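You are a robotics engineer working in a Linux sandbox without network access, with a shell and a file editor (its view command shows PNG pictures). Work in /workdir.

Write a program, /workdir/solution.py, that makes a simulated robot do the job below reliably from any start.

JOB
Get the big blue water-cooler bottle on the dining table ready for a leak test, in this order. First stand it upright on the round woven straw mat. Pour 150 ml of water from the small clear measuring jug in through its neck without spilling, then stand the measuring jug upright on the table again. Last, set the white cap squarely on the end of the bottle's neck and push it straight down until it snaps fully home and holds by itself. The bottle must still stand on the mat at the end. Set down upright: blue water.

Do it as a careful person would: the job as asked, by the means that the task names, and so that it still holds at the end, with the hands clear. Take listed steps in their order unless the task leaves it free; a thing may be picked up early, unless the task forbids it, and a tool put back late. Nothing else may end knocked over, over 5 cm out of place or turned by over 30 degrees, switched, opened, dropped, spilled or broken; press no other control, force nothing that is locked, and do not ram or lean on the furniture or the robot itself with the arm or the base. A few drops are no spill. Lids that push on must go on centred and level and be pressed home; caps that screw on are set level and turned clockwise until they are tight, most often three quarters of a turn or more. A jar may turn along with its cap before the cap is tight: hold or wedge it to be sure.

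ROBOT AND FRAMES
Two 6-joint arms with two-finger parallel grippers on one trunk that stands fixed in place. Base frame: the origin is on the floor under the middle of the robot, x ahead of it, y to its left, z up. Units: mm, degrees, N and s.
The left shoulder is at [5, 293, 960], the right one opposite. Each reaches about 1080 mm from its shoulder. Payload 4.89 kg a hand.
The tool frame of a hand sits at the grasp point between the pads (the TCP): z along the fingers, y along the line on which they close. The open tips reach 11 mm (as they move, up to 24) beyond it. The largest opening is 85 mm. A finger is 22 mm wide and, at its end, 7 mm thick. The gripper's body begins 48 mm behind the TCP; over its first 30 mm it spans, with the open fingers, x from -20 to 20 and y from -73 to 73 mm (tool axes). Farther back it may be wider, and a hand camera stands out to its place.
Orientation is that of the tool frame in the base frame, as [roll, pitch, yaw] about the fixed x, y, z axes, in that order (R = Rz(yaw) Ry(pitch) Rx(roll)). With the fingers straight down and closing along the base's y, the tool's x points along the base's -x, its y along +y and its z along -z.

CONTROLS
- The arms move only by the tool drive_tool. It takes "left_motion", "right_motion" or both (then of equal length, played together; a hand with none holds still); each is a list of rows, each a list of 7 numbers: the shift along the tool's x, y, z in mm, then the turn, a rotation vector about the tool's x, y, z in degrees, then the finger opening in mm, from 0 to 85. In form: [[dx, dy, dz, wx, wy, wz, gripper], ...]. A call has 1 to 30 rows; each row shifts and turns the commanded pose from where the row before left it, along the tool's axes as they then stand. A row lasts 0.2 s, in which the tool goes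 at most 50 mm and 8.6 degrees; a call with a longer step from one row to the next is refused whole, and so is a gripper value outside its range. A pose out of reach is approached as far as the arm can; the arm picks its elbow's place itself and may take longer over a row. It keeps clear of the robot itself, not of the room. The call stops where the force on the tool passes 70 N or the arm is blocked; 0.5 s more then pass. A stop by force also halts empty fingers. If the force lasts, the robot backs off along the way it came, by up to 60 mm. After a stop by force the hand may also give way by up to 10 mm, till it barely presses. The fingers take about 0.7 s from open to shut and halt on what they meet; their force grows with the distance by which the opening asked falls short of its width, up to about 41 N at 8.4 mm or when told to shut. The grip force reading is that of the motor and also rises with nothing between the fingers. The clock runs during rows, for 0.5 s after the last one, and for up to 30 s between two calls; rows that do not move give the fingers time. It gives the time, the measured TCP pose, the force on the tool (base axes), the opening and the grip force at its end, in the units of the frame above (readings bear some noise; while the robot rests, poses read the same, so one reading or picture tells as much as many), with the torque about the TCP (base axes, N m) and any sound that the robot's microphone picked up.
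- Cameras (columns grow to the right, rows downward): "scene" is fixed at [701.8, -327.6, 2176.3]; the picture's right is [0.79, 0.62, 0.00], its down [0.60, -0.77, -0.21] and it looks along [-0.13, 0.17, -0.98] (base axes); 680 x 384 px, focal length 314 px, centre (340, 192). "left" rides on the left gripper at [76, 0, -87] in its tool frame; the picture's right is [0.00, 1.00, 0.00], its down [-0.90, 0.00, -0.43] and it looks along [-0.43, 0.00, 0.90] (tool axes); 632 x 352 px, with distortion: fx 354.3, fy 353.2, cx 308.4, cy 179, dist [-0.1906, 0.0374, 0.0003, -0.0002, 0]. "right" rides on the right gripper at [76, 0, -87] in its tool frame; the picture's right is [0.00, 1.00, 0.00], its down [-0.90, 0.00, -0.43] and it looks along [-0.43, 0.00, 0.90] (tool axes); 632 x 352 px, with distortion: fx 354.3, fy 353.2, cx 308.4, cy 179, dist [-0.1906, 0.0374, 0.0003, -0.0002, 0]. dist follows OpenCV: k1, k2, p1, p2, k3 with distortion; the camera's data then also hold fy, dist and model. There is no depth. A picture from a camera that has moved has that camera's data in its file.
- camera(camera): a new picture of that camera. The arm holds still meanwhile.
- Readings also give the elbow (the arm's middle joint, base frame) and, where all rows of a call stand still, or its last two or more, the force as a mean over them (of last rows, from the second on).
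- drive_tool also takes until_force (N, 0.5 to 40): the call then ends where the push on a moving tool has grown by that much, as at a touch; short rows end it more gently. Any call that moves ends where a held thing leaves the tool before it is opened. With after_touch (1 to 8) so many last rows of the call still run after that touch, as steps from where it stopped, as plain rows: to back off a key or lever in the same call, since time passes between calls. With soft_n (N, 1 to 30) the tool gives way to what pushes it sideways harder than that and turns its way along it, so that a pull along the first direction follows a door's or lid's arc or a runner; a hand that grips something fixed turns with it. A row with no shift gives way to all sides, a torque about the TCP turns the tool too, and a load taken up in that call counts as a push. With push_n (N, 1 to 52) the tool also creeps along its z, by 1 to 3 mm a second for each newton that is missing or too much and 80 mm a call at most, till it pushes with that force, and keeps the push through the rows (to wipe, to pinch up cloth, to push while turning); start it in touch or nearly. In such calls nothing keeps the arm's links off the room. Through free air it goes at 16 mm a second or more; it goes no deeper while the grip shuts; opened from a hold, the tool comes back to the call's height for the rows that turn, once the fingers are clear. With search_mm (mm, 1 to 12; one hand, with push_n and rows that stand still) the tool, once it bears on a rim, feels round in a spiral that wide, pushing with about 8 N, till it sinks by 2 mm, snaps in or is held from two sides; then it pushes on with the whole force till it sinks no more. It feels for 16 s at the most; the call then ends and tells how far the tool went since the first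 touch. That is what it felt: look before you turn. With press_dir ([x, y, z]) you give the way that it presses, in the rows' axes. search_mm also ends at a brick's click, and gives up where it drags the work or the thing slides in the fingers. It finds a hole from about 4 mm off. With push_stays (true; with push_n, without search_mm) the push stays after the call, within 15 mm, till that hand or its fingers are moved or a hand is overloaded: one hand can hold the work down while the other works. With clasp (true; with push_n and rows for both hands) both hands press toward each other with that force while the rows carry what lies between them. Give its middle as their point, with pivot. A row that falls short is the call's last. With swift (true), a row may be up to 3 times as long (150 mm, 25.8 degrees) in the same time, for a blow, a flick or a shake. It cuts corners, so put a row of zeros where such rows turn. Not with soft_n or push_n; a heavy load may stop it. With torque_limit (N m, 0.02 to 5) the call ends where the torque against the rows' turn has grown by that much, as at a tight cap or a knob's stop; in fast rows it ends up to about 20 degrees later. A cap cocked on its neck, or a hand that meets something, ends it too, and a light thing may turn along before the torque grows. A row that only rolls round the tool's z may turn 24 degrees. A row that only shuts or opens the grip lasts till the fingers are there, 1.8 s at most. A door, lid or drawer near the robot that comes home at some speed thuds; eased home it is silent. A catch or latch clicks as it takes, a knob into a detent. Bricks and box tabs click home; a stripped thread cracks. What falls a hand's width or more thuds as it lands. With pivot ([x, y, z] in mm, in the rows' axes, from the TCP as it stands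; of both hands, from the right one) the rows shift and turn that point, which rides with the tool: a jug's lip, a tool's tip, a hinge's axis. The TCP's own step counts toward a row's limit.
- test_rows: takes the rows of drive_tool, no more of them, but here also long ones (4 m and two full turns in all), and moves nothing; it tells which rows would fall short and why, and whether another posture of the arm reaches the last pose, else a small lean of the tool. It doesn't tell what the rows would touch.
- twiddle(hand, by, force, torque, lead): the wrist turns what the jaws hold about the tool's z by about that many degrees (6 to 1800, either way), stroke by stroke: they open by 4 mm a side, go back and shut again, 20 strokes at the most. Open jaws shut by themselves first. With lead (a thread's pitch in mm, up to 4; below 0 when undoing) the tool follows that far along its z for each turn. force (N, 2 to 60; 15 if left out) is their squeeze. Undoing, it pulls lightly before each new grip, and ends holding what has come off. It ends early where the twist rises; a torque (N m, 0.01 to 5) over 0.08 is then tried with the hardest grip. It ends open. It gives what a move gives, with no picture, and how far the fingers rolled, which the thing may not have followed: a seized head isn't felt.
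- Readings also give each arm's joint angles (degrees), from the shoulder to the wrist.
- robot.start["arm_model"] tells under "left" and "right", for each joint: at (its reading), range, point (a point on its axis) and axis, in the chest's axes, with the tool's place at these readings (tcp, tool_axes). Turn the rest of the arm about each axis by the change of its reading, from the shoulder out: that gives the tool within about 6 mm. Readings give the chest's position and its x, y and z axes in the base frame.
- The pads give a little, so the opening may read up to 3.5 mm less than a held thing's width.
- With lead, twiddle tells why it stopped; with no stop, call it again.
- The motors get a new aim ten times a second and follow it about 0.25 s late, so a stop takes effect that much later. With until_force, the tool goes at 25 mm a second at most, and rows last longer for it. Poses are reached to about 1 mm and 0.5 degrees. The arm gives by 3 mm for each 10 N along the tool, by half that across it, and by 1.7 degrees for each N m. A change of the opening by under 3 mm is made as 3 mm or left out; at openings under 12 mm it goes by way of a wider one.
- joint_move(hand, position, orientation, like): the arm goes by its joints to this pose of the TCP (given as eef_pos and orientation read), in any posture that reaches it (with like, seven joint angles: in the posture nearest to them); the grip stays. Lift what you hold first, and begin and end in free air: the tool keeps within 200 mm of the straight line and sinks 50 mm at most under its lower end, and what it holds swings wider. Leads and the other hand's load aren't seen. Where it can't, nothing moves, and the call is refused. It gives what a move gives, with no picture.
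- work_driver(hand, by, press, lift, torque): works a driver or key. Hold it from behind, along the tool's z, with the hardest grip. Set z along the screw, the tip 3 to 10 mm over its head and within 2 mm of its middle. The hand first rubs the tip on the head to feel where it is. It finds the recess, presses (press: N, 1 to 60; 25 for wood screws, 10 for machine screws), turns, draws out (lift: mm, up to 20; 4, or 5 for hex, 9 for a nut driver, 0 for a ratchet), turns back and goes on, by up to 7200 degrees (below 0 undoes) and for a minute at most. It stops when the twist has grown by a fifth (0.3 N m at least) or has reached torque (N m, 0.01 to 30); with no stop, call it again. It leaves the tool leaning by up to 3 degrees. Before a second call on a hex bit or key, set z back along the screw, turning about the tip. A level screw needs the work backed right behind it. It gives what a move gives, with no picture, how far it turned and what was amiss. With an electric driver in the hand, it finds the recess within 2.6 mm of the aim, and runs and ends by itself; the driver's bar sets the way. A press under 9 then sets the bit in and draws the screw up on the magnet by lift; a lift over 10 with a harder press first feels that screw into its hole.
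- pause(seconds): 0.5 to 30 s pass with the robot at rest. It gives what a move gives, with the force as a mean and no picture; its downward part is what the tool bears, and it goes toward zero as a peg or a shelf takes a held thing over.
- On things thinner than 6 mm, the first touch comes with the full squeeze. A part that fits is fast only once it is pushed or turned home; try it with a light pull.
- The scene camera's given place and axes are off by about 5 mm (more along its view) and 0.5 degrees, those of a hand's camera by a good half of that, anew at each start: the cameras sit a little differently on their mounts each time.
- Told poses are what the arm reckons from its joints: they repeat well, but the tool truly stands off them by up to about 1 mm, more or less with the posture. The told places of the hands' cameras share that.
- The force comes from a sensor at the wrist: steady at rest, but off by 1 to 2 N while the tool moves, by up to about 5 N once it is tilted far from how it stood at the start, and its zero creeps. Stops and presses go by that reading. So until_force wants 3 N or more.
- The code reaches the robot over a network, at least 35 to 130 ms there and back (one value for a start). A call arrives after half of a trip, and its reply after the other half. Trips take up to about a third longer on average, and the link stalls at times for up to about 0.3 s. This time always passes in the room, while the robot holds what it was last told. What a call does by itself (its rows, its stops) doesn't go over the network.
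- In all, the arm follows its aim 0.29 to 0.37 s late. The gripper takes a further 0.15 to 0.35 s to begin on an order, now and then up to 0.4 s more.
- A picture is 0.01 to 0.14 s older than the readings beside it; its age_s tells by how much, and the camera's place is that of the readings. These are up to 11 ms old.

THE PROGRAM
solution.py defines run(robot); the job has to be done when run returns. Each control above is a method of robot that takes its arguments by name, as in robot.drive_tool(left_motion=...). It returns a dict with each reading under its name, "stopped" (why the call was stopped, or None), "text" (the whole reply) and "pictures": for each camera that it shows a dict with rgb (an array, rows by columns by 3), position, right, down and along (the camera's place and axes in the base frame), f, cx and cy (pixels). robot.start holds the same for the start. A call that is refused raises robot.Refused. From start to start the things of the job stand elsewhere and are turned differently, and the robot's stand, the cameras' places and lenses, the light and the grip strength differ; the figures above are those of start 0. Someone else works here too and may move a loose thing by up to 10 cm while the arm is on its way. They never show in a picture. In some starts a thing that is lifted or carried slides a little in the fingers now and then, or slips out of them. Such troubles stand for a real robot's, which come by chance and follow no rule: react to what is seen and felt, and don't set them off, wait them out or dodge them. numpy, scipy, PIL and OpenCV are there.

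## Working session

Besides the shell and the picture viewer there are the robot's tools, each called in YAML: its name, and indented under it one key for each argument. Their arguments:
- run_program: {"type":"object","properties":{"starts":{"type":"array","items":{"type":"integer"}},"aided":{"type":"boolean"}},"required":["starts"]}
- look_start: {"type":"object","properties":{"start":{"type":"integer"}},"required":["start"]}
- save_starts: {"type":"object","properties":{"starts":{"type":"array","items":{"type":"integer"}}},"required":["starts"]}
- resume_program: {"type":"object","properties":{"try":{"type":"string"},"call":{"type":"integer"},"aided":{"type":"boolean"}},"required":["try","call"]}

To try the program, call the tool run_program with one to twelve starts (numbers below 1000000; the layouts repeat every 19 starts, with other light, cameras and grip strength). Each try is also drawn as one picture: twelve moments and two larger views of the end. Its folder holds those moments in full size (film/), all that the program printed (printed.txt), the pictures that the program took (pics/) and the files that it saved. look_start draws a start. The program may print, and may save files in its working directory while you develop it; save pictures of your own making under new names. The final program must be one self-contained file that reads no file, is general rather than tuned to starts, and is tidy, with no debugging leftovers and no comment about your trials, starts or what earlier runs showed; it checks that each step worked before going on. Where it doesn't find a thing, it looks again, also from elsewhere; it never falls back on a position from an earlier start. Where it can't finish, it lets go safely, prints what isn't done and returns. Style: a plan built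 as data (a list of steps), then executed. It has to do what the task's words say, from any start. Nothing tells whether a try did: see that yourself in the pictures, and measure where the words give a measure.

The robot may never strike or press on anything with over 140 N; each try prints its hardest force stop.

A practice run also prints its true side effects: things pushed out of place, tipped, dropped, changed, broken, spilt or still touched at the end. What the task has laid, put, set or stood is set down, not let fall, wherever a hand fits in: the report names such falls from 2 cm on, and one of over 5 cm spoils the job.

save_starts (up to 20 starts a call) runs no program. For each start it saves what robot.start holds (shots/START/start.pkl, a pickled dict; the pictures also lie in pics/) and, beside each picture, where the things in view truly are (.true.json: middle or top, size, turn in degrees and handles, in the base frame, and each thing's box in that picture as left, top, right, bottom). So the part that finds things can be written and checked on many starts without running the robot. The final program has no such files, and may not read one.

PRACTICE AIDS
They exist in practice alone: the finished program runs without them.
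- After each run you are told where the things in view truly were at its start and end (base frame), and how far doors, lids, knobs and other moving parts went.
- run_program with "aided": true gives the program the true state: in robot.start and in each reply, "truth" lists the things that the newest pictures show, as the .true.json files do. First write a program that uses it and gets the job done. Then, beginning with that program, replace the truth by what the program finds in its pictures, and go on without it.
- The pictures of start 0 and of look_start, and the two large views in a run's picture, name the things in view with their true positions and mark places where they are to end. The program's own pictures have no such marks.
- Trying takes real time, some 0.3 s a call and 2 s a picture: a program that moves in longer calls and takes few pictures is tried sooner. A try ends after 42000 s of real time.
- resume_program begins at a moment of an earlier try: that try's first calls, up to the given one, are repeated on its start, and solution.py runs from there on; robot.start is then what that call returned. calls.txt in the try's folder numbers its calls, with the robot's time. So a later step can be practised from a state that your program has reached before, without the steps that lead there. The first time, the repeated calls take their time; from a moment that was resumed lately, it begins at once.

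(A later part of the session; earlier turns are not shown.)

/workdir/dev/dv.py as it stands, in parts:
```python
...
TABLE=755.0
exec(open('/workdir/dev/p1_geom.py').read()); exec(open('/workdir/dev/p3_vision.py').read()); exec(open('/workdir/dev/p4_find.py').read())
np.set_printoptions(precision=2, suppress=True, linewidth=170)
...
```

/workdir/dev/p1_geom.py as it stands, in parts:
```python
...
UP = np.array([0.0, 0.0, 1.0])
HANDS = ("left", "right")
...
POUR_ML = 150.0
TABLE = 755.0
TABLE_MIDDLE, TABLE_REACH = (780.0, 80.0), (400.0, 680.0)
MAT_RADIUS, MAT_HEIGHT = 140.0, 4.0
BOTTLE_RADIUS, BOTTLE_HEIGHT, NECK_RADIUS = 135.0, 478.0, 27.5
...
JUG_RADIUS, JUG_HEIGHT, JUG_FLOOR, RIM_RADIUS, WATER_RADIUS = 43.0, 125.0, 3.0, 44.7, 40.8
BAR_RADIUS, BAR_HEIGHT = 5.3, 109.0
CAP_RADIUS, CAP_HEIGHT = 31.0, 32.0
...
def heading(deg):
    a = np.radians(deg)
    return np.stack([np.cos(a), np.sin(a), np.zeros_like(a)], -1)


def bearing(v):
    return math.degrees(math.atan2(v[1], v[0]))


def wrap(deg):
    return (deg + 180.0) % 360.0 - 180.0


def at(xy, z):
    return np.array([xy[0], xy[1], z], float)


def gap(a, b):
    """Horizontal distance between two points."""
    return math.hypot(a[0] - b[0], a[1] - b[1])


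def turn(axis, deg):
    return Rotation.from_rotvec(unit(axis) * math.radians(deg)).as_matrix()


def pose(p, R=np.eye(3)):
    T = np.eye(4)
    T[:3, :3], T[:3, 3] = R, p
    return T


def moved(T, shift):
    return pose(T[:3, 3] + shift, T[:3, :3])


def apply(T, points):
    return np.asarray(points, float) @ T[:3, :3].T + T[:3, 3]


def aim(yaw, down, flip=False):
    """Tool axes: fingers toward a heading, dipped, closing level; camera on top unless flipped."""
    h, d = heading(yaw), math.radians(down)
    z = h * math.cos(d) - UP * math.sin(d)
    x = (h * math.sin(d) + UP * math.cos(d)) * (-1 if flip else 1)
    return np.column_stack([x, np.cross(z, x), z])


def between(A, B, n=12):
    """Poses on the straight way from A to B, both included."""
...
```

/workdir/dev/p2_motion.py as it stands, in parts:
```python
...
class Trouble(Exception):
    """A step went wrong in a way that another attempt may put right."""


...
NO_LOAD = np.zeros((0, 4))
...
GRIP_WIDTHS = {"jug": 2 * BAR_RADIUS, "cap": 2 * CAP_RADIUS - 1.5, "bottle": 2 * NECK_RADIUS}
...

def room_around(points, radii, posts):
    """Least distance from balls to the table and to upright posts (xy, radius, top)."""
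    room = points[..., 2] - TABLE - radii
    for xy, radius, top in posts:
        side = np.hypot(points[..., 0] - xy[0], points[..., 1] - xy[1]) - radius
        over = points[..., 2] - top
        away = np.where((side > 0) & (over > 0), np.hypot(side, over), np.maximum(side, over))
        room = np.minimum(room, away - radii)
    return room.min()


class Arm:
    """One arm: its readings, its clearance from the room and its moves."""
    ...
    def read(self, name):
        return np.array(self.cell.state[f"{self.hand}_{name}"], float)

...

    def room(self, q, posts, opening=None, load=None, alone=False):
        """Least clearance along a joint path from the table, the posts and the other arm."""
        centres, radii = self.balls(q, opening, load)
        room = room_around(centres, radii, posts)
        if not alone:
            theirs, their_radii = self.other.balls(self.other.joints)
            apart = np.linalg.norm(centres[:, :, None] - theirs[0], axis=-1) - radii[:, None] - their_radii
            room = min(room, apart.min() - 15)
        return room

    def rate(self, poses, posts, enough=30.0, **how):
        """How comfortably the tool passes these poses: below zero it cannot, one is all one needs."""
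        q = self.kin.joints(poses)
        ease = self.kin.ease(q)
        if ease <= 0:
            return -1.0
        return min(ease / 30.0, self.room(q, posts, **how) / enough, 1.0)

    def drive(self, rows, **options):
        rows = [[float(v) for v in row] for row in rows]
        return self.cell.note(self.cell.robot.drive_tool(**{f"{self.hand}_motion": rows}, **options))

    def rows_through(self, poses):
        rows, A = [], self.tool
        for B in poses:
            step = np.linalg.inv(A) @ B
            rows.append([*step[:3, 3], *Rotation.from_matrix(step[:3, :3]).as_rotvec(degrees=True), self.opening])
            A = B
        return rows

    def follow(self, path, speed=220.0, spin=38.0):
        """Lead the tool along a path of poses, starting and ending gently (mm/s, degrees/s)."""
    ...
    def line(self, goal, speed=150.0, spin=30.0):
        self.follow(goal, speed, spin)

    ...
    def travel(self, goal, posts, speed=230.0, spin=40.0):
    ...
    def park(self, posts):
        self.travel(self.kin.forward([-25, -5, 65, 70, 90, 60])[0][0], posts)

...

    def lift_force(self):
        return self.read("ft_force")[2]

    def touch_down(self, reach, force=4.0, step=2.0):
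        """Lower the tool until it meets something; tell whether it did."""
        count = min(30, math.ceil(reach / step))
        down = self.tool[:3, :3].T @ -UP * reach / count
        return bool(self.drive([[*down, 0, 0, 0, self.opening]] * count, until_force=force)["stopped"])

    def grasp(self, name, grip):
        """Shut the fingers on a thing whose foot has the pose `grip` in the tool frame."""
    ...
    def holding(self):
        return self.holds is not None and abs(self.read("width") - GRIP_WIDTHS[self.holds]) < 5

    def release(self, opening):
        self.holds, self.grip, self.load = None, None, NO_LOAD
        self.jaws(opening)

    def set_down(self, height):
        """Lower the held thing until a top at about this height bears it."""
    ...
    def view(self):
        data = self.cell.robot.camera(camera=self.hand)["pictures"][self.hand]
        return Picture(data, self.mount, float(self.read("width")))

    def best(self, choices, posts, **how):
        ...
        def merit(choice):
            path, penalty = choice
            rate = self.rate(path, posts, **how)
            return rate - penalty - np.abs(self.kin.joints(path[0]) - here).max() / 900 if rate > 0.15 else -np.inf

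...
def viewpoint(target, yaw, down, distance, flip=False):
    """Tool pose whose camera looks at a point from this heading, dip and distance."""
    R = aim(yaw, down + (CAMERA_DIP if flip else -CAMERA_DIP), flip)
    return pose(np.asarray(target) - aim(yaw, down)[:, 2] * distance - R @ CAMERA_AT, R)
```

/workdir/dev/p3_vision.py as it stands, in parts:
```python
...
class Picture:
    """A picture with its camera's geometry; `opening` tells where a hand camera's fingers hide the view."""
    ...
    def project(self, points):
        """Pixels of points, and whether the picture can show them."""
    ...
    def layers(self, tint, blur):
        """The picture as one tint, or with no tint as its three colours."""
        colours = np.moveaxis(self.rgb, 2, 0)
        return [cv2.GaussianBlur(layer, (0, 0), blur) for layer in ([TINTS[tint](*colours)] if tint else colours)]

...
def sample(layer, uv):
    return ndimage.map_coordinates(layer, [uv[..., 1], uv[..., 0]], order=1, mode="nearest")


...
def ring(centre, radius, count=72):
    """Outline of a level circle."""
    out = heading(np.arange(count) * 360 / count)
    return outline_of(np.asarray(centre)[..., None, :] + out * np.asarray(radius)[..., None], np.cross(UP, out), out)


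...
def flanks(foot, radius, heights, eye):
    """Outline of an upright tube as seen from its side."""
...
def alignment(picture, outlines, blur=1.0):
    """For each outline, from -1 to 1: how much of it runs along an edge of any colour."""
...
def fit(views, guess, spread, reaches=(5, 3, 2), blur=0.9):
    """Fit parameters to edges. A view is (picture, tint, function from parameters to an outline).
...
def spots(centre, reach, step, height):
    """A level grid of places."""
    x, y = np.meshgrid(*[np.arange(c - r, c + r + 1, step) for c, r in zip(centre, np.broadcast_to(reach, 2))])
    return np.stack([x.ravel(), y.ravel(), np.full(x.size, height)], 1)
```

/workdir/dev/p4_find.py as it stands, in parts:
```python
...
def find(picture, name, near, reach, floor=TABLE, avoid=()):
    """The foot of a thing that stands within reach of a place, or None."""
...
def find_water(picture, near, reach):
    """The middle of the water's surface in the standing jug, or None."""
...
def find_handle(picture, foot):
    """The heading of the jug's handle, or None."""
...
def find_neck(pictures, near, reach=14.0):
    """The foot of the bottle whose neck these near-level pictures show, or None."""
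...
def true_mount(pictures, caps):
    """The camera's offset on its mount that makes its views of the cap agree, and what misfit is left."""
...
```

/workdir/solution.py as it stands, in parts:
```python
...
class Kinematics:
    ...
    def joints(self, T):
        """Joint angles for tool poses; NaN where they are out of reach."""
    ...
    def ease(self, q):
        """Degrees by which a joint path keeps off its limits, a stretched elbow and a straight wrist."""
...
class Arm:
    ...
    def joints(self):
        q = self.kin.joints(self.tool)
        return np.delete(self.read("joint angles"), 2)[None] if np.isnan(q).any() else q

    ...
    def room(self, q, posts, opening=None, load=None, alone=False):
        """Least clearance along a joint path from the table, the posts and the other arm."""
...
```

```bash
cd /workdir; python3 - <<'E'
s=open('dev/p2_motion.py').read()
s=s.replace('''    def lift_force(self):''','''    def feel_along(self, path, force=9.0):
        """Lead the tool slowly along a path of poses; it is trouble if it meets anything."""
        poses = [self.tool]
        for goal in path:
            poses += list(between(poses[-1], goal, 1 + int(np.linalg.norm((goal - poses[-1])[:3, 3]) / 12))[1:])
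        if self.drive(self.rows_through(poses[1:]), until_force=force)["stopped"]:
            self.line(poses[0], 60)
            raise Trouble(f"the {self.hand} hand met something on its way")

    def lift_force(self):''')
s=s.replace('''    """A step went wrong in a way that another attempt may put right."""
''','''    """A step went wrong; another attempt, from the step `back_to` if one is named, may put it right."""

    def __init__(self, what, back_to=None):
        super().__init__(what)
        self.back_to = back_to
''')
s+='''

def backed(tool, distance):
    """A tool pose drawn back along its fingers."""
    return moved(tool, -tool[:3, 2] * distance)
'''
open('dev/p2_motion.py','w').write(s)
s=open('dev/p4_find.py').read()
s+='''

def find_slip(picture, tool, grip, outline, reach):
    """The grip after a held thing has slid and swung between the fingers, or None if it is not seen.

    `outline` is given in the thing's own frame, `reach` as the most that it may have slid and swung.
    """
    local = apply(grip, outline)

    def posed(slips):
        slips = np.asarray(slips, float)
        swing = Rotation.from_rotvec(slips.reshape(-1, 3)[:, 2:] * [0, 1, 0], degrees=True).as_matrix()
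        shift = slips.reshape(-1, 3)[:, [0, 0, 1]] * [1, 0, 1]
        points = np.einsum("sij,nkj->snki", swing, local) + shift[:, None, None]
        return apply(tool, points).reshape(*slips.shape[:-1], *local.shape)

    slips = np.array(list(itertools.product(*[np.linspace(-r, r, 19) for r in reach])))
    score = alignment(picture, posed(slips), 2.0)
    best = np.argmax(score - 0.03 * np.linalg.norm(slips / reach, axis=1))
    slip, share = fit([(picture, None, posed)], slips[best], 5.0, (4, 3, 2))
    if score[best] < 0.25 or share < 0.45:
        return None
    return pose([slip[0], 0, slip[1]], turn([0, 1, 0], slip[2])) @ grip


def bare_wood(picture, places, radius):
    """Which of these places have nothing but bare table top around them."""
    red, green, blue = picture.layers(None, 1.0)
    wood = np.float32(red > 1.33 * green) * (red > 1.5 * blue)
    around = ring(places, np.array([0.5, 1.0])[:, None, None] * radius, 16)[..., 0, :]
    uv, shown = picture.project(around)
    return (sample(wood, uv) * shown).mean((0, 2)) > 0.97
'''
open('dev/p4_find.py','w').write(s)
E
cat > dev/p5_job.py <<'E'


# ---------------------------------------------------------------- the work place

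class Cell:
    """The robot and what it knows about the things on the table."""

    def __init__(self, robot):
        self.robot, self.state = robot, dict(robot.start)
        self.arms = self.left, self.right = [Arm(self, hand) for hand in HANDS]
        self.place = {}
        self.handle = self.volume = self.pour_yaw = self.backdrop = None
        self.poured = False

    def note(self, reply):
        self.state.update(reply)
        return reply

    def scene(self):
        return Picture(self.robot.camera(camera="scene")["pictures"]["scene"])

    def posts(self, **instead):
        """The standing things as upright posts; a thing may be put elsewhere, or left out with None."""
        held = {arm.holds: None for arm in self.arms}
        posts = []
        for name, foot in {**self.place, **held, **instead}.items():
            if foot is not None:
                posts += [(foot, radius, foot[2] + top) for radius, top in POSTS[name]]
                if name == "jug":
                    grip = foot if self.handle is None else foot + heading(self.handle) * 70
                    posts.append((grip, 90 if self.handle is None else 18, TABLE + BAR_HEIGHT + 6))
        return posts

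    def overviews(self):
        """Pictures of the whole table: the scene camera's, again with the arms aside, then the hands' own."""
        yield self.scene()
        for arm in self.arms:
            arm.park(self.posts())
        yield self.scene()
        for arm, y in ((self.left, 400), (self.right, -250), (self.left, 100)):
            arm.travel(viewpoint([720, y, TABLE], 0, 80, 720), self.posts())
            yield arm.view()
            arm.park(self.posts())

    def survey(self, *names):
        """Find things anywhere on the table."""
        missing = list(names)
        for picture in self.overviews():
            for name in list(missing):
                avoid = [(foot, POSTS[other][0][0] + 25) for other, foot in self.place.items()
                         if other not in missing and POSTS[other] and name != "mat"]
                foot = find(picture, name, TABLE_MIDDLE, TABLE_REACH, avoid=avoid)
                if foot is not None:
                    self.place[name] = foot
                    missing.remove(name)
            if not missing:
                return
        raise Trouble(f"the {' and the '.join(missing)} cannot be seen")

    def see(self, picture, name):
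        """Update a thing's place from a hand camera's picture; tell whether it was seen."""
        near = self.place[name]
        foot = find(picture, name, near, 125, near[2])
        if foot is not None:
            self.place[name] = foot
        return foot is not None

    def see_jug(self, picture, name="jug"):
        """As `see`, but with the jug's handle and how much water it holds."""
        water = find_water(picture, self.place[name], 125)
        if water is not None:
            self.place[name] = at(water, TABLE)
            self.volume = math.pi * WATER_RADIUS ** 2 * (water[2] - TABLE - JUG_FLOOR) / 1000
        elif self.volume is None or not self.see(picture, name):
            return False
        self.handle = find_handle(picture, self.place[name])
        return self.handle is not None

    def home_in(self, arm, name, choices, see=None, **how):
        """Go to the start of the best of `choices()` and look, until the thing stands where that path expects it.

        Returns the picture, and the path shifted to where the thing was last seen.
        """
        failed = []
        for _ in range(5):
            fresh = [(path, penalty + any(np.allclose(path[0, :3, :3], R) for R in failed)) for path, penalty in choices()]
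            path = arm.best(fresh, how.get("posts") or self.posts(), opening=arm.opening, enough=how.get("enough", 30.0))
            if path is None:
                raise Trouble(f"the {name} is out of the {arm.hand} hand's reach")
            expected = self.place[name]
            arm.travel(path[0], self.posts())
            picture = arm.view()
            if not (see or self.see)(picture, name):
                failed.append(path[0, :3, :3])
                self.survey(name)
            elif gap(expected, self.place[name]) < 30:
                return picture, np.array([moved(tool, self.place[name] - expected) for tool in path])
        raise Trouble(f"the {name} was not seen clearly")


POSTS = {"bottle": [(BOTTLE_RADIUS, 352), (103, 385), (38, 420), (NECK_RADIUS + 1, BOTTLE_HEIGHT + 1)],
         "jug": [(RIM_RADIUS + 1, JUG_HEIGHT)], "cap": [(CAP_RADIUS, CAP_HEIGHT)], "mat": []}


def views_of(target, yaw, down, distance, leeway=180, flips=(False,)):
    """One-pose paths that look at a point, the nearer to this heading the better."""
    return [(viewpoint(target, yaw + off, down, distance, flip)[None], abs(off) / leeway / 3)
            for off in np.linspace(-leeway, leeway, 13) for flip in flips]


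# ---------------------------------------------------------------- getting ready

def find_things(cell):
    cell.survey("bottle", "mat", "cap", "jug")


def true_camera(cell):
    """Look at the cap from three sides to learn how the left hand's camera sits on its mount."""
    arm, pictures, caps = cell.left, [], []
    arm.mount = np.zeros(6)
    for yaw, down in ((85, 62), (0, 90), (-85, 62)):
        picture, _ = cell.home_in(arm, "cap", lambda: views_of(cell.place["cap"] + UP * CAP_HEIGHT, yaw, down, 215, 45))
        pictures.append(picture)
        caps.append(cell.place["cap"])
    found, misfit = true_mount(pictures, caps)
    if misfit > 2.0:
        raise Trouble("the views of the cap do not agree")
    arm.mount, cell.place["cap"] = found[:6], at(found[6:8], TABLE)


def make_room(cell):
    """Shift the cap and the jug if the bottle would strike them, or keep the hand from them."""
    look_into_jug(cell)
    watch_mat(cell)
    for name, take, put in (("cap", take_cap, put_cap), ("jug", take_jug, put_jug)):
        if ease_of_taking(cell, name, cell.place[name]) > 0.15:
            continue
        cell.left.park(cell.posts())
        places = spots(cell.place[name], 450, 30, TABLE)
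        size = 60 if name == "cap" else 100
        places = places[bare_wood(cell.scene(), places, size) & (np.abs(places[:, :2] - TABLE_MIDDLE) < TABLE_REACH).all(1)]
        free = (place for place in sorted(places, key=lambda place: gap(place, cell.place[name]))
                if room_around(place + UP * size, size, cell.posts(**{name: None}) + [(cell.place["mat"], 190, 2000)]) >= 0)
        spot = next((place for place in free if ease_of_taking(cell, name, place) > 0.9), None)
        if spot is None:
            raise Trouble(f"there is no free place for the {name}")
        take(cell)
        cell.place[name] = spot
        put(cell)


def ease_of_taking(cell, name, foot):
    """How well a thing at this place stays clear of the bottle, and can be taken once that is on the mat."""
    way = np.linspace(cell.place["bottle"], cell.place["mat"], 40)
    own = cell.posts(**{**dict.fromkeys(cell.place), name: foot})
    if min(gap(xy, centre) - radius for xy, radius, _ in own for centre in way) < BOTTLE_RADIUS + 15:
        return 0.0
    choices = cap_grasps(foot) if name == "cap" else jug_grasps(foot, cell.handle)
    posts = cell.posts(**{name: None, "bottle": cell.place["mat"]})
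    return max(cell.left.rate(path, posts, GRASP_ROOM[name], opening=OPENINGS[name], alone=True) for path, _ in choices)


OPENINGS = {"bottle": 85.0, "jug": 36.0, "cap": 80.0}
GRASP_ROOM = {"bottle": 20.0, "jug": 25.0, "cap": 10.0}


def reach_for(cell, arm, name, choices, see=None):
    """Bring the open fingers round a thing; returns the path that was chosen."""
    arm.opening = OPENINGS[name]
    posts = cell.posts(**{name: None}) or [(np.zeros(3), 0, 0)]
    _, path = cell.home_in(arm, name, choices, see, posts=posts, enough=GRASP_ROOM[name])
    return path


# ---------------------------------------------------------------- the bottle

NECK_GRIP_HEIGHT, CARRY_HEIGHT = BOTTLE_HEIGHT - 25, 32.0


def watch_mat(cell):
    """Put the left camera where it sees the mat, also while the bottle comes down on it."""
    on_mat = cell.posts() + cell.posts(bottle=cell.place["mat"])
    cell.home_in(cell.left, "mat", lambda: views_of(cell.place["mat"], -80, 52, 640, 60, (False, True)),
                 posts=on_mat, enough=90.0)


def bottle_ways(bottle, mat):
    """Paths for the right hand: in to the neck, over to the mat, and out again."""
    ways = []
    for yaw, swing in itertools.product(range(10, 110, 10), range(-15, 61, 15)):
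        start = pose(bottle + UP * NECK_GRIP_HEIGHT, aim(yaw, 40))
        end = pose(mat + UP * (NECK_GRIP_HEIGHT + MAT_HEIGHT), aim(yaw + swing, 40))
        ways.append((np.array([backed(start, 110), *between(start, end, 4), backed(end, 110)]), abs(swing) / 400))
    return ways


def place_bottle(cell):
    """Carry the bottle by its neck, just above the table, and stand it on the middle of the mat."""
    arm = cell.right
    if gap(cell.place["bottle"], cell.place["mat"]) < ON_MAT:
        return
    watch_mat(cell)
    path = reach_for(cell, arm, "bottle", lambda: bottle_ways(cell.place["bottle"], cell.place["mat"]))
    arm.feel_along(path[:2])
    arm.grasp("bottle", np.linalg.inv(arm.tool) @ pose(cell.place["bottle"]))
    empty = arm.lift_force()
    arm.shift(UP * CARRY_HEIGHT, 45)
    if not arm.holding() or empty - arm.lift_force() < 3:
        raise Trouble("the bottle did not come up")
    for _ in range(3):
        goal = cell.place["mat"]
        arm.line(pose(goal + UP * (NECK_GRIP_HEIGHT + CARRY_HEIGHT), path[-1, :3, :3]), 110, 15)
        if not arm.holding():
            raise Trouble("the bottle slipped out of the fingers")
        if not cell.see(cell.left.view(), "mat") or gap(goal, cell.place["mat"]) < 12:
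            break
    put_bottle(cell, TABLE + MAT_HEIGHT)


def put_bottle(cell, height=TABLE):
    arm = cell.right
    arm.set_down(height)
    cell.place["bottle"] = at((arm.tool @ arm.grip)[:3, 3], height)
    arm.release(OPENINGS["bottle"])
    arm.line(backed(arm.tool, 110), 130)


ON_MAT = 22.0


def gauge_neck(cell):
    """Measure the neck from two sides with the left camera; the bottle must stand upright on the mat."""
    cell.right.park(cell.posts())
    arm, foot = cell.left, at(cell.place["bottle"], TABLE + MAT_HEIGHT)
    along = bearing(foot - arm.kin.base)
    pictures = []
    for yaw in (along - 80, along):
        path = arm.best(views_of(foot + UP * (BOTTLE_HEIGHT - 20), yaw, 18, 225, 24, (True, False)), cell.posts())
        if path is None:
            raise Trouble("the neck cannot be seen from two sides")
        arm.travel(path[0], cell.posts())
        pictures.append(arm.view())
    foot = find_neck(pictures, foot)
    if foot is None or gap(foot, cell.place["mat"]) > ON_MAT:
        cell.survey("bottle")
        raise Trouble("the bottle does not stand on the middle of the mat", place_bottle)
    cell.place["bottle"] = foot


def watch_neck(cell):
    """Choose the way of pouring, and put the right camera where it sees that from the side."""
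    arm, foot = cell.right, cell.place["bottle"]
    toward = bearing(cell.left.kin.base - foot)
    cell.pour_yaw = toward
    middle = foot + UP * (BOTTLE_HEIGHT + 45) - heading(toward) * 25
    choices = [(path, penalty) for flip, lift in ((False, -35), (True, 35))
               for path, penalty in views_of(middle + UP * lift, toward - 90, 14, 320, 18, (flip,))]
    path = arm.best(choices, cell.posts())
    if path is None:
        raise Trouble("the right hand cannot watch the neck")
    arm.mount = np.zeros(6)
    arm.travel(path[0], cell.posts())
    picture = arm.view()
    seen = find_neck([picture], foot)
    if seen is None:
        raise Trouble("the neck is not where it was measured", gauge_neck)
    arm.mount[0] = (foot - seen) @ picture.axes[0]
    cell.backdrop = picture


def neck_stays(cell, picture):
    seen = find_neck([picture], cell.place["bottle"])
    return seen is not None and gap(seen, cell.place["bottle"]) < 2.0


# ---------------------------------------------------------------- the jug

def jug_frame(foot, handle):
    """The standing jug's own frame: x points away from its handle."""
    return pose(foot, turn(UP, handle + 180))


def jug_grip(roll=0.0, twist=0.0):
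    """The tool's pose in the jug's frame: fingers down on the handle's upper bar, close to the wall."""
    return pose([-59, 0, BAR_HEIGHT], turn(UP, twist) @ turn([1, 0, 0], roll)) @ pose([0, 0, -4], np.diag([1.0, -1, -1]))


def jug_grasps(foot, handle):
    grasps = []
    for roll, twist in itertools.product((0, -14, 14, -28, 28), (0, -9, 9)):
        tool = jug_frame(foot, handle) @ jug_grip(roll, twist)
        grasps.append((np.array([backed(tool, 60), tool, moved(tool, UP * 130)]), abs(roll) / 30 + abs(twist) / 25))
    return grasps


def look_into_jug(cell):
    cell.home_in(cell.left, "jug", lambda: views_of(cell.place["jug"] + UP * JUG_HEIGHT, 0, 90, 270), cell.see_jug)


def take_jug(cell):
    arm = cell.left
    look_into_jug(cell)
    for _ in range(3):
        handle = cell.handle
        path = reach_for(cell, arm, "jug", lambda: jug_grasps(cell.place["jug"], cell.handle or handle), cell.see_jug)
        if abs(wrap(cell.handle - handle)) < 4:
            break
    arm.feel_along(path[:2])
    tool = arm.tool
    jug = jug_frame(cell.place["jug"], cell.handle)
    bar = apply(jug, jug_grip()[:3, 3])
    square = turn(UP, bearing(tool[:3, 0]) - bearing(jug[:3, 0]))
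    arm.grasp("jug", np.linalg.inv(tool) @ pose(bar + square @ (jug[:3, 3] - bar), square @ jug[:3, :3]))
    cell.place["jug"], cell.handle = (tool @ arm.grip)[:3, 3], bearing(-tool[:3, 0])
    arm.shift(UP * 130, 110)
    if not arm.holding():
        raise Trouble("the jug slipped out of the fingers")


def put_jug(cell):
    """Stand the jug upright at its place."""
    arm = cell.left
    posts = cell.posts()
    stands = [jug_frame(cell.place["jug"], cell.handle + off) @ np.linalg.inv(arm.grip) for off in range(-180, 180, 15)]
    path = arm.best([(np.array([moved(tool, UP * 130), tool]), abs(i - 12) / 30) for i, tool in enumerate(stands)],
                    posts, load=NO_LOAD, opening=OPENINGS["jug"])
    if path is None:
        raise Trouble("the jug's place is out of reach")
    arm.travel(path[0], posts, 200, 40)
    arm.set_down(TABLE)
    cell.handle = bearing(-(arm.tool @ arm.grip)[:3, 0])
    arm.release(OPENINGS["jug"])
    arm.line(backed(arm.tool, 75), 150)


# ---------------------------------------------------------------- pouring

LIP = np.array([RIM_RADIUS, 0, JUG_HEIGHT])
POUR = dict(flow=38.0, head=7.0, behind=5.0, clear=4.0, ready=48.0, rise=18.0, back=40.0)


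def held_volume(tilt, head):
    """Millilitres in the tilted jug when the water stands this high above its lip."""
    x = (np.arange(200) + 0.5) / 100 * WATER_RADIUS - WATER_RADIUS
    t = math.radians(tilt)
    depth = JUG_HEIGHT - JUG_FLOOR + (head - (WATER_RADIUS - x) * math.sin(t)) / math.cos(t)
    chord = 2 * np.sqrt(WATER_RADIUS ** 2 - x * x)
    return (np.clip(depth, 0, JUG_HEIGHT - JUG_FLOOR) * chord).sum() * WATER_RADIUS / 100 / 1000


def tilt_for(volume, head):
    tilts = np.arange(89.5, 20, -0.5)
    return np.interp(volume, [held_volume(tilt, head) for tilt in tilts], tilts)


def tipped(cell, tilt, shift=(0, 0, 0)):
    """The tool's pose with the jug's lip just over the neck and its wall clear of the neck's rim."""
    over = POUR["clear"] + (NECK_RADIUS - POUR["behind"]) / math.tan(math.radians(max(tilt, 40))) - (RIM_RADIUS - JUG_RADIUS)
    lip = cell.place["bottle"] + UP * (BOTTLE_HEIGHT + over) - heading(cell.pour_yaw) * POUR["behind"] + shift
    R = turn(UP, cell.pour_yaw) @ turn([0, 1, 0], tilt)
    return pose(lip - R @ LIP, R) @ np.linalg.inv(cell.left.grip)


def way_to_neck(cell):
    """From upright beside the bottle, up and over to its neck, tilting short of pouring."""
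    side = heading(cell.pour_yaw - 90)
    return [tipped(cell, 0, side * 300 - UP * 210), tipped(cell, 33, side * 230 + UP * 35),
            tipped(cell, 42, side * 60 + UP * 30), tipped(cell, POUR["ready"], UP * 22)]


def jug_outline(eye):
    """The jug's sides, rim and foot in its own frame, as seen from this point of it."""
    return np.concatenate([flanks(np.zeros(3), JUG_RADIUS, np.linspace(10, JUG_HEIGHT - 8, 22), eye),
                           ring(UP * JUG_HEIGHT, RIM_RADIUS, 24)])


def bring_jug(cell):
    """Bring the jug's lip over the neck, and see from the side how it now sits in the fingers."""
    arm = cell.left
    way = way_to_neck(cell)
    arm.travel(way[0], cell.posts(), 150, 30)
    arm.follow(way[1:], 120, 18)
    if not arm.holding():
        raise Trouble("the jug slipped out of the fingers", take_jug)
    picture = cell.right.view()
    if not neck_stays(cell, picture):
        raise Trouble("the neck is not where it was measured", gauge_neck)
    picture.rgb -= cell.backdrop.rgb
    eye = apply(np.linalg.inv(arm.tool @ arm.grip), picture.eye)
    grip = find_slip(picture, arm.tool, arm.grip, jug_outline(eye), (13, 13, 11))
    if grip is None:
        raise Trouble("the jug is not seen over the neck", watch_neck)
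    arm.grip = grip


def pour(cell):
    arm = cell.left
    p = POUR
    arm.line(tipped(cell, p["ready"]), 40, 10)
    count = round(POUR_ML / p["flow"] / 0.2)
    tilts = [tilt_for(cell.volume - POUR_ML * i / count, p["head"]) for i in range(count + 1)]
    rise = math.ceil((tilts[0] - p["ready"]) / p["rise"] / 0.2)
    tilts = list(np.linspace(p["ready"], tilts[0], rise + 1)[1:-1]) + tilts
    tilts += [tilts[-1] - p["back"] * 0.2 * i for i in (1, 2, 3)]
    print("tilts", len(tilts), np.round(tilts, 1))
    arm.drive(arm.rows_through([tipped(cell, t) for t in tilts[-30:]]))
    cell.poured = True


def return_jug(cell):
    arm = cell.left
    if (arm.tool @ arm.grip)[2, 2] < 0.95:
        arm.follow(way_to_neck(cell)[::-1], 200, 35)
    put_jug(cell)


# ---------------------------------------------------------------- the cap

CAP_GRIP_HEIGHT = 24.0


def cap_grasps(foot):
    tools = [(pose(foot + UP * CAP_GRIP_HEIGHT, aim(yaw, 45)), abs(yaw) / 300) for yaw in range(-105, 106, 15)]
    return [(np.array([backed(tool, 65), tool, moved(tool, UP * 90)]), penalty) for tool, penalty in tools]


def take_cap(cell):
    arm = cell.left
    path = reach_for(cell, arm, "cap", lambda: cap_grasps(cell.place["cap"]))
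    arm.feel_along(path[:2])
    arm.grasp("cap", np.linalg.inv(arm.tool) @ pose(arm.tool[:3, 3] * [1, 1, 0] + UP * TABLE, turn(UP, bearing(arm.tool[:3, 2]))))
    arm.shift(UP * 90, 150)
    if not arm.holding():
        raise Trouble("the cap slipped out of the fingers")


def cap_poses(cell, foot, yaws):
    """Tool poses that hold the cap level with its foot at this point."""
    return [pose(foot, turn(UP, yaw)) @ np.linalg.inv(cell.left.grip) for yaw in yaws]


def put_cap(cell):
    arm = cell.left
    tools = cap_poses(cell, cell.place["cap"], range(-105, 106, 15))
    path = arm.best([(np.array([moved(tool, UP * 90), tool, backed(tool, 65)]), 0) for tool in tools], cell.posts(),
                    load=NO_LOAD, opening=OPENINGS["cap"], enough=GRASP_ROOM["cap"])
    if path is None:
        raise Trouble("the cap's place is out of reach")
    arm.travel(path[0], cell.posts())
    arm.set_down(TABLE)
    arm.release(OPENINGS["cap"])
    arm.line(backed(arm.tool, 65), 150)


def bring_cap(cell):
    """Hold the cap level just over the neck, and see how it now sits in the fingers."""
    arm = cell.left
    top = cell.place["bottle"] + UP * BOTTLE_HEIGHT
    tools = cap_poses(cell, top, range(-105, 46, 15))
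    path = arm.best([(np.array([moved(tool, UP * 40), moved(tool, -UP * 30)]), 0) for tool in tools],
                    cell.posts(bottle=cell.place["bottle"] - UP * 60), load=NO_LOAD, opening=62)
    if path is None:
        raise Trouble("the neck is out of reach with the cap")
    arm.travel(path[0], cell.posts())
    if not arm.holding():
        raise Trouble("the cap slipped out of the fingers", take_cap)
    picture = arm.view()
    picture.opening = None
    grip = find_slip(picture, arm.tool, arm.grip, ring(UP * CAP_HEIGHT, CAP_RADIUS, 60), (9, 9, 12))
    if grip is None:
        raise Trouble("the cap does not sit well in the fingers", take_cap)
    arm.grip = grip
    if not neck_stays(cell, cell.right.view()):
        raise Trouble("the neck is not where it was measured", gauge_neck)
E
cat > dev/tail.py <<'E'


# ================================================================ development only
import pickle, time
np.set_printoptions(precision=1, suppress=True, linewidth=200)
def thing(tr, n):
    l = [t for t in (tr or []) if n in t['name']]
    return l[0] if l else None
class Spy:
    def __init__(s, robot):
        s.r = robot; s.start = robot.start; s.n = 0; s.tag = ''; s.state = dict(robot.start); s.t0 = time.time(); s.truth = None; s.cell = None
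    def __getattr__(s, name):
        f = getattr(s.r, name)
        if not callable(f) or name == 'Refused': return f
        def g(**k):
            r = f(**k)
            if name == 'camera':
                s.n += 1; s.truth = r.get('truth')
                c = s.cell
                pickle.dump(dict(pictures=r['pictures'], truth=r.get('truth'), state={k: v for k, v in s.state.items() if k not in ('pictures', 'arm_model')},
                                 cell=dict(place=dict(c.place), handle=c.handle, pour_yaw=c.pour_yaw, mount=[a.mount.copy() for a in c.arms], grip=[a.grip for a in c.arms], tool=[a.tool for a in c.arms])),
                            open(f'v{s.n:02d}_{k["camera"]}_{s.tag}.pkl', 'wb'))
            else:
                s.state.update(r)
                extra = [l for l in r['text'].split('\n') if not l.startswith(('t:', 'left_', 'right_', 'chest', 'left joints', 'right joints'))]
                if extra: print('      ', r.get('t'), [e[:260] for e in extra])
            return r
        return g
def show(arm, tag):
    print('   ', tag, 't', arm.cell.state['t'], arm.read('eef_pos'), arm.read('orientation'), 'F', arm.read('ft_force'), 'M', arm.read('moment') * 100, 'w', arm.read('width'), arm.read('grip_force'))
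def step(cell, f):
    spy = cell.robot; spy.tag = f.__name__; g0 = cell.left.grip
    f(cell)
    err = {}
    for k, n in (('bottle', 'gallon'), ('mat', 'mat'), ('cap', ' cap'), ('jug', 'measuring')):
        t = thing(spy.truth, n)
        if t and k in cell.place:
            c = np.array(t['centre'], float) - (23.5 * heading(t['yaw']) if k == 'jug' else 0)
            if k not in (cell.left.holds, cell.right.holds): err[k] = (cell.place[k] - c)[:2].round(1).tolist()
    print(f.__name__, 't', cell.state['t'], 'wall', round(time.time() - spy.t0), err, flush=True)
    if g0 is not None and cell.left.grip is not None and g0 is not cell.left.grip:
        d = cell.left.grip @ np.linalg.inv(g0); print('    slip', d[:3, 3], Rotation.from_matrix(d[:3, :3]).as_rotvec(degrees=True))
def begin(robot):
    spy = Spy(robot); cell = spy.cell = Cell(spy); return cell
E
cat > dev/e6.py <<'E'
def cap_test(cell):
    L = cell.left; top = cell.place['bottle'] + UP * BOTTLE_HEIGHT
    def foot(): return (L.tool @ L.grip)[:3, 3] - top
    yaw = bearing((L.tool @ L.grip)[:3, 0])
    L.line(cap_poses(cell, top + UP * 8, [yaw])[0], 60); show(L, f'hover {foot()}'); cell.right.view()
    for i in range(3):
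        L.touch_down(40 + foot()[2] - 6, 4, 1.5); show(L, f'touch {foot()}')
        if L.lift_force() > 3: break
    cell.right.view(); L.view()
    down = (L.tool[:3, :3].T @ -UP).tolist()
    for n in (12, 25, 45):
        L.drive([[0, 0, 0, 0, 0, 0, 0]] * 8, push_n=n, press_dir=down); show(L, f'push {n} {foot()}'); cell.right.view(); print(thing(cell.robot.truth, ' cap'))
    L.release(80); show(L, 'open'); L.line(backed(L.tool, 70)); cell.right.view(); print(cell.robot.truth); L.view()
def run(robot):
    cell = begin(robot)
    for f in (find_things, true_camera, make_room, place_bottle, gauge_neck, watch_neck, take_jug, bring_jug, return_jug, take_cap, bring_cap, cap_test):
        step(cell, f)
        if f is true_camera: print('    mount', cell.left.mount * [1, 1, 1, 10, 10, 10])
        if f is take_jug: print('    volume', cell.volume)
        if f is bring_jug: print('    jug', (cell.left.tool @ cell.left.grip @ [-23.5, 0, 62.5, 1])[:3], thing(cell.robot.truth, 'measuring'))
E
cat > dev/build.sh <<'E'
#!/bin/bash
cd /workdir/dev; cat p1_geom.py p2_motion.py p3_vision.py p4_find.py p5_job.py ${1:+tail.py $1} > ../solution.py
E
chmod +x dev/build.sh; dev/build.sh e6.py; python3 -c "import solution"
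```

```text
(no output)
```

```bash
cd /workdir; cat > dev/fake.py <<'E'
import sys,pickle,importlib,time,traceback,os
import numpy as np
sys.path.insert(0,'/workdir'); os.chdir('/tmp')
import solution as S
from scipy.spatial.transform import Rotation
L=pickle.load(open('/workdir/dev/layouts.pkl','rb'))
class Fake:
    class Refused(Exception): pass
    def __init__(s,n,shift=None):
        s.start=pickle.load(open(f'/workdir/shots/{n}/start.pkl','rb')); s.st=dict(s.start); d=L[n]
        s.w={k:S.at(d[k],755) for k in ('bottle','mat','jug','cap')}; s.yaw=d['yaw']; s.held={}; s.cell=None; s.minroom=(999,''); s.minease=(999,''); s.tag=''; s.pics=0; s.shift=shift; s.tilt=0
    def T(s,h): return S.pose(s.st[h+'_eef_pos'],Rotation.from_euler('xyz',s.st[h+'_orientation'],degrees=True).as_matrix())
    def pause(s,seconds): s.st['t']+=seconds; return dict(s.st)
    def drive_tool(s,left_motion=None,right_motion=None,until_force=None,**k):
        h,rows=('left',left_motion) if left_motion else ('right',right_motion); assert 1<=len(rows)<=30,len(rows)
        arm=getattr(s.cell,h); T=s.T(h); s.st['stopped']=None; Ts=[]
        for r in rows:
            assert np.linalg.norm(r[:3])<=50 and np.linalg.norm(r[3:6])<=8.6,r
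            T=T@S.pose(r[:3],Rotation.from_rotvec(r[3:6],degrees=True).as_matrix()); Ts.append(T)
            s.st['t']+=max(.2,np.linalg.norm(r[:3])/25 if until_force else 0)
        s.st['t']+=.6; s.st[h+'_eef_pos']=T[:3,3].tolist(); s.st[h+'_orientation']=Rotation.from_matrix(T[:3,:3]).as_euler('xyz',degrees=True).tolist()
        q=arm.kin.joints(np.array(Ts)); e=arm.kin.ease(q); s.minease=min(s.minease,(round(e),s.tag))
        if not until_force and s.tag not in ('pour',) and e>0 and len(rows)>1:
            near=[n for n in ('jug','cap','bottle') if n not in s.held.get(h,{}) and np.linalg.norm(Ts[0][:3,3]-s.w[n]-S.UP*{'jug':105,'cap':24,'bottle':453}[n])<75]
            s.minroom=min(s.minroom,(round(arm.room(q,s.cell.posts(**dict.fromkeys(near)),load=S.NO_LOAD if T[2,3]<900 or Ts[0][2,3]<900 else None)),s.tag+':'+h))
        w=rows[-1][6]
        if w==0 and h not in s.held and arm.holds: s.held[h]={arm.holds:np.linalg.inv(T)@S.pose(s.w[arm.holds])}; s.st['t']+=1
        if w>0 and h in s.held:
            (n,g),=s.held.pop(h).items(); s.w[n]=S.at((T@g)[:3,3],755); s.st['t']+=1
            if n=='jug': s.yaw=S.bearing(-T[:3,0])
        s.st[h+'_width']=S.GRIP_WIDTHS[arm.holds] if arm.holds and h in s.held else w
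        s.st[h+'_ft_force']=[0,0,0]
        if h in s.held:
            (n,g),=s.held[h].items(); z=(T@g)[2,3]; s.st[h+'_ft_force']=[0,0,-7.6 if z>760 else 0]
            if n=='jug' and s.tag in ('take_jug','make_room'): s.tilt=max(s.tilt,max(np.degrees(np.arccos(min(1,(t@g)[2,2]))) for t in Ts))
        return dict(s.st)
    def camera(s,camera):
        s.pics+=1; s.st['t']+=.3
        if s.shift and s.tag==s.shift[0]: s.w[s.shift[1]]=s.w[s.shift[1]]+s.shift[2]; s.shift=None
        return dict(pictures=s.start['pictures'])
R=None
S.find=lambda p,name,near,reach,floor=755,avoid=():S.at(R.w[name],floor)
S.find_water=lambda p,near,reach:S.at(R.w['jug'],800)
S.find_handle=lambda p,foot:R.yaw
S.find_neck=lambda ps,near,reach=14:S.at(R.w['bottle'],near[2]) if S.gap(near,R.w['bottle'])<reach else None
S.true_mount=lambda ps,caps:(np.r_[np.zeros(6),caps[-1][:2],31],0)
S.find_slip=lambda p,tool,grip,*a:grip
def go(n,names,shift=None):
    global R
    R=Fake(n,shift); cell=R.cell=S.Cell(R); out=f'{n:2d}'; t0=time.time()
    try:
        for f in names:
            R.tag=f; getattr(S,f)(cell); out+=f' {R.st["t"]:.0f}'
    except S.Trouble as e: out+=f' TROUBLE {f}: {e}'
    mv={k:(R.w[k][:2]).round().tolist() for k in ('jug',) if S.gap(R.w[k],L[n][k])>20}
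    print(out,'| room',R.minroom,'ease',R.minease,'pics',R.pics,'cpu',round(time.time()-t0),mv,R.w['cap'][:2].round(),flush=True)
if __name__=='__main__':
    for n in eval(sys.argv[1]): go(n,sys.argv[2].split())
E
python3 dev/fake.py "range(19)" "find_things true_camera make_room place_bottle gauge_neck watch_neck take_jug bring_jug return_jug take_cap bring_cap"
```

```text
 0 0 19 27 59 76 81 100 111 129 141 146 | room (13, 'bring_jug:left') ease (23, 'true_camera') pics 18 cpu 1 {} [850. 201.]
 1 0 19 27 60 74 79 97 112 131 142 147 | room (13, 'bring_jug:left') ease (5, 'true_camera') pics 18 cpu 1 {} [849. 149.]
 2 0 19 27 57 74 79 98 109 127 139 144 | room (13, 'bring_jug:left') ease (14, 'place_bottle') pics 18 cpu 0 {} [849. 252.]
 3 0 19 28 59 77 82 110 122 140 156 161 | room (13, 'bring_jug:left') ease (20, 'place_bottle') pics 18 cpu 1 {} [850. 200.]
 4 0 19 27 57 71 76 101 113 131 148 153 | room (13, 'bring_jug:left') ease (16, 'take_jug') pics 18 cpu 1 {} [851. 200.]
 5 0 19 27 58 71 77 97 106 123 135 140 | room (13, 'bring_jug:left') ease (6, 'true_camera') pics 18 cpu 1 {} [849. 197.]
 6 0 19 33 64 75 80 98 TROUBLE bring_jug: no clear way for the left arm | room (31, 'take_jug:left') ease (22, 'true_camera') pics 14 cpu 0 {} [849. 252.]
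 7 0 19 27 59 75 81 108 119 137 155 160 | room (13, 'bring_jug:left') ease (19, 'true_camera') pics 18 cpu 0 {} [850. 201.]
 8 0 19 28 62 76 82 99 112 131 143 147 | room (12, 'bring_cap:left') ease (22, 'true_camera') pics 18 cpu 0 {} [850. 147.]
 9 0 19 28 59 77 82 106 116 133 150 154 | room (13, 'bring_jug:left') ease (18, 'true_camera') pics 18 cpu 0 {} [850. 250.]
10 0 19 27 57 74 79 102 112 129 143 148 | room (13, 'bring_jug:left') ease (21, 'true_camera') pics 18 cpu 0 {} [852. 199.]
11 0 19 27 58 75 80 97 113 133 145 149 | room (13, 'bring_jug:left') ease (17, 'true_camera') pics 18 cpu 0 {} [900. 199.]
12 0 19 27 60 74 79 96 112 132 143 148 | room (13, 'bring_jug:left') ease (21, 'true_camera') pics 18 cpu 1 {} [848. 199.]
13 0 19 27 58 71 77 103 115 133 151 156 | room (13, 'bring_jug:left') ease (5, 'take_jug') pics 18 cpu 0 {} [849. 200.]
14 0 19 27 58 71 77 94 110 131 142 147 | room (13, 'bring_jug:left') ease (23, 'true_camera') pics 18 cpu 1 {} [849. 199.]
15 0 19 27 58 75 81 101 110 127 139 144 | room (13, 'bring_jug:left') ease (14, 'true_camera') pics 18 cpu 0 {} [850. 146.]
16 0 19 56 89 103 109 128 138 155 168 173 | room (8, 'make_room:left') ease (19, 'place_bottle') pics 20 cpu 1 {} [721. 470.]
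17 0 19 27 58 71 77 97 107 123 136 141 | room (13, 'bring_jug:left') ease (22, 'true_camera') pics 18 cpu 1 {} [850. 200.]
18 0 TROUBLE true_camera: the cap is out of the left hand's reach | room (999, '') ease (999, '') pics 1 cpu 0 {} [900. 202.]
```

```bash
cd /workdir; python3 - <<'E'
s=open('dev/p2_motion.py').read()
s=s.replace('''def room_around(points, radii, posts):
    """Least distance from balls to the table and to upright posts (xy, radius, top)."""
    room = points[..., 2] - TABLE - radii''','''def room_around(points, radii, posts, floor=TABLE):
    """Least distance from balls to the table and to upright posts (xy, radius, top)."""
    room = points[..., 2] - floor - radii''')
s=s.replace("def room(self, q, posts, opening=None, load=None, alone=False):","def room(self, q, posts, opening=None, load=None, alone=False, floor=TABLE):")
s=s.replace("room = room_around(centres, radii, posts)","room = room_around(centres, radii, posts, floor)")
s=s.replace("return min(ease / 30.0, self","return min(math.sqrt(ease / 30.0), self")
s=s.replace("if rate > 0.15 else","if rate > 0.35 else")
open('dev/p2_motion.py','w').write(s)
s=open('dev/p5_job.py').read()
s=s.replace('''    def home_in(self, arm, name, choices, see=None, **how):''','''    def home_in(self, arm, name, choices, see=None, instead=None, **how):''')
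s=s.replace('''arm.best(fresh, how.get("posts") or self.posts(), opening=arm.opening, enough=how.get("enough", 30.0))''','''arm.best(fresh, self.posts(**(instead or {})), **how)''')
s=s.replace('''    for yaw, down in ((85, 62), (0, 90), (-85, 62)):
        picture, _ = cell.home_in(arm, "cap", lambda: views_of(cell.place["cap"] + UP * CAP_HEIGHT, yaw, down, 215, 45))
''','''    for yaw, downs in ((85, (62, 80, 100, 118)), (0, (90, 70, 110)), (-85, (62, 80, 100))):
        picture, _ = cell.home_in(arm, "cap", lambda: [
            (path, penalty + rank / 6) for rank, down in enumerate(downs)
            for path, penalty in views_of(cell.place["cap"] + UP * CAP_HEIGHT, yaw, down, 215, 36)])
''')
s=s.replace('''cell.place[name]) > 0.15:''','''cell.place[name]) > (0.7 if name == "cap" else 0.38):''')
s=s.replace('''cell.left.rate(path, posts, GRASP_ROOM[name], opening=OPENINGS[name], alone=True)''','''cell.left.rate(path, posts, opening=OPENINGS[name], alone=True, floor=GRASP_FLOOR)''')
s=s.replace('''GRASP_ROOM = {"bottle": 20.0, "jug": 25.0, "cap": 10.0}''','''GRASP_FLOOR = TABLE - 22''')
s=s.replace('''    posts = cell.posts(**{name: None}) or [(np.zeros(3), 0, 0)]
    _, path = cell.home_in(arm, name, choices, see, posts=posts, enough=GRASP_ROOM[name])
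    return path
''','''    return cell.home_in(arm, name, choices, see, {name: None}, floor=GRASP_FLOOR)[1]
''')
s=s.replace('''    on_mat = cell.posts() + cell.posts(bottle=cell.place["mat"])
''','')
s=s.replace("posts=on_mat, enough=90.0)",'instead={"bottle": cell.place["mat"]}, enough=90.0)')
s=s.replace('''enough=GRASP_ROOM["cap"])''','''floor=GRASP_FLOOR)''')
s=s.replace('''    toward = bearing(cell.left.kin.base - foot)
    cell.pour_yaw = toward
    middle = foot + UP * (BOTTLE_HEIGHT + 45) - heading(toward) * 25
    choices = [(path, penalty) for flip, lift in ((False, -35), (True, 35))
               for path, penalty in views_of(middle + UP * lift, toward - 90, 14, 320, 18, (flip,))]
''','''    toward, grip = bearing(cell.left.kin.base - foot), np.linalg.inv(jug_grip())
    cell.pour_yaw = toward + max(range(-30, 31, 10), key=lambda off: cell.left.rate(
        np.array([tipped(foot, toward + off, tilt) for tilt in (42, 65, 88)]) @ jug_grip(),
        cell.posts(), 10.0, opening=10, alone=True) - abs(off) / 150)
    middle = foot + UP * (BOTTLE_HEIGHT + 45) - heading(cell.pour_yaw) * 25
    choices = [(path, penalty) for flip, lift in ((False, -35), (True, 35))
               for path, penalty in views_of(middle + UP * lift, cell.pour_yaw - 90, 14, 320, 18, (flip,))]
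''').replace('''toward, grip = bearing(cell.left.kin.base - foot), np.linalg.inv(jug_grip())''','''toward = bearing(cell.left.kin.base - foot)''')
a=s.index('def tipped('); b=s.index('def jug_outline')
s=s[:a]+'''def tipped(bottle, yaw, tilt):
    """The jug's pose with its lip just over the neck and its wall clear of the neck's rim."""
    over = POUR["clear"] + (NECK_RADIUS - POUR["behind"]) / math.tan(math.radians(max(tilt, 40))) - (RIM_RADIUS - JUG_RADIUS)
    lip = bottle + UP * (BOTTLE_HEIGHT + over) - heading(yaw) * POUR["behind"]
    R = turn(UP, yaw) @ turn([0, 1, 0], tilt)
    return pose(lip - R @ LIP, R)


def pouring(cell, tilt, shift=(0, 0, 0)):
    """The tool's pose for that."""
    return moved(tipped(cell.place["bottle"], cell.pour_yaw, tilt), shift) @ np.linalg.inv(cell.left.grip)


def way_to_neck(cell):
    """From upright beside the bottle, up and over to its neck, tilting short of pouring."""
    ways = []
    for off, (out, drop) in itertools.product((90, 70, 50, 30), ((170, 0), (220, 60), (280, 200))):
        side = heading(cell.pour_yaw - off)
        way = [pouring(cell, 0, side * out + UP * (75 - drop)), pouring(cell, 25, side * out * 0.7 + UP * 55),
               pouring(cell, 40, side * 50 + UP * 34), pouring(cell, POUR["ready"], UP * 22)]
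        ways.append((np.concatenate([between(a, b, 3)[:-1] for a, b in zip(way, way[1:])] + [way[-1:]]), (90 - off) / 500))
    path = cell.left.best(ways, cell.posts(), enough=14.0)
    if path is None:
        raise Trouble("there is no way to the neck with the jug", take_jug)
    return path


'''+s[b:]
s=s.replace('''    way = way_to_neck(cell)
''','''    way = cell.way_in = way_to_neck(cell)
''').replace("way_to_neck(cell)[::-1]","cell.way_in[::-1]").replace("self.pour_yaw = self.backdrop","self.pour_yaw = self.way_in = self.backdrop")
s=s.replace('tipped(cell, p["ready"])','pouring(cell, p["ready"])').replace("tipped(cell, t)","pouring(cell, t)")
open('dev/p5_job.py','w').write(s)
E
dev/build.sh e6.py; python3 dev/fake.py "range(19)" "find_things true_camera make_room place_bottle gauge_neck watch_neck take_jug bring_jug pour return_jug take_cap bring_cap" | grep -v "^tilts\|^ [0-9][0-9]\.[0-9]"
```

```text
 0 0 20 27 59 76 82 100 111 119 137 149 154 | room (-5, 'return_jug:left') ease (22, 'true_camera') pics 18 cpu 1 {} [850. 201.]
 1 0 19 27 60 74 79 97 111 120 139 150 155 | room (-5, 'return_jug:left') ease (5, 'true_camera') pics 18 cpu 1 {} [849. 149.]
 2 0 20 27 57 70 76 94 105 114 131 143 148 | room (-5, 'return_jug:left') ease (14, 'place_bottle') pics 18 cpu 1 {} [849. 252.]
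 3 0 19 57 89 107 113 140 151 160 178 195 200 | room (-5, 'return_jug:left') ease (20, 'place_bottle') pics 20 cpu 1 {} [820. 410.]
 4 0 19 28 58 72 77 102 113 122 140 157 162 | room (-5, 'return_jug:left') ease (16, 'take_jug') pics 18 cpu 1 {} [851. 200.]
 5 0 19 27 58 71 77 97 105 114 131 143 148 | room (-5, 'return_jug:left') ease (6, 'true_camera') pics 18 cpu 1 {} [849. 197.]
 6 0 20 33 65 75 81 98 TROUBLE bring_jug: there is no way to the neck with the jug | room (31, 'take_jug:left') ease (22, 'true_camera') pics 14 cpu 0 {} [849. 252.]
 7 0 20 27 59 76 81 108 118 127 145 162 167 | room (-5, 'return_jug:left') ease (19, 'true_camera') pics 18 cpu 1 {} [850. 201.]
 8 0 20 28 62 76 81 102 114 122 141 153 158 | room (-5, 'return_jug:left') ease (21, 'true_camera') pics 18 cpu 1 {} [850. 147.]
 9 0 20 28 59 73 78 102 112 121 138 154 159 | room (-5, 'return_jug:left') ease (18, 'true_camera') pics 18 cpu 1 {} [850. 250.]
10 0 20 27 57 74 80 102 112 121 138 151 156 | room (-5, 'return_jug:left') ease (21, 'true_camera') pics 18 cpu 1 {} [852. 199.]
11 0 19 27 59 75 81 98 113 122 142 153 158 | room (-5, 'return_jug:left') ease (17, 'true_camera') pics 18 cpu 1 {} [900. 199.]
12 0 20 27 61 74 80 97 111 120 140 151 156 | room (-5, 'return_jug:left') ease (21, 'true_camera') pics 18 cpu 1 {} [848. 199.]
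13 0 20 27 58 72 77 103 115 124 142 158 163 | room (-5, 'return_jug:left') ease (5, 'take_jug') pics 18 cpu 1 {} [849. 200.]
14 0 19 27 58 72 77 94 110 119 139 150 155 | room (-5, 'return_jug:left') ease (22, 'true_camera') pics 18 cpu 1 {} [849. 199.]
15 0 19 27 58 75 81 101 110 119 135 147 152 | room (-5, 'return_jug:left') ease (14, 'true_camera') pics 18 cpu 1 {} [850. 146.]
16 0 19 56 89 103 109 128 137 146 163 176 181 | room (-5, 'return_jug:left') ease (19, 'place_bottle') pics 20 cpu 1 {} [721. 470.]
17 0 20 27 58 72 77 98 107 115 132 145 150 | room (-5, 'return_jug:left') ease (21, 'true_camera') pics 18 cpu 1 {} [850. 200.]
18 0 19 56 90 104 110 135 144 153 169 182 187 | room (-5, 'return_jug:left') ease (20, 'place_bottle') pics 20 cpu 1 {} [870. 322.]
```

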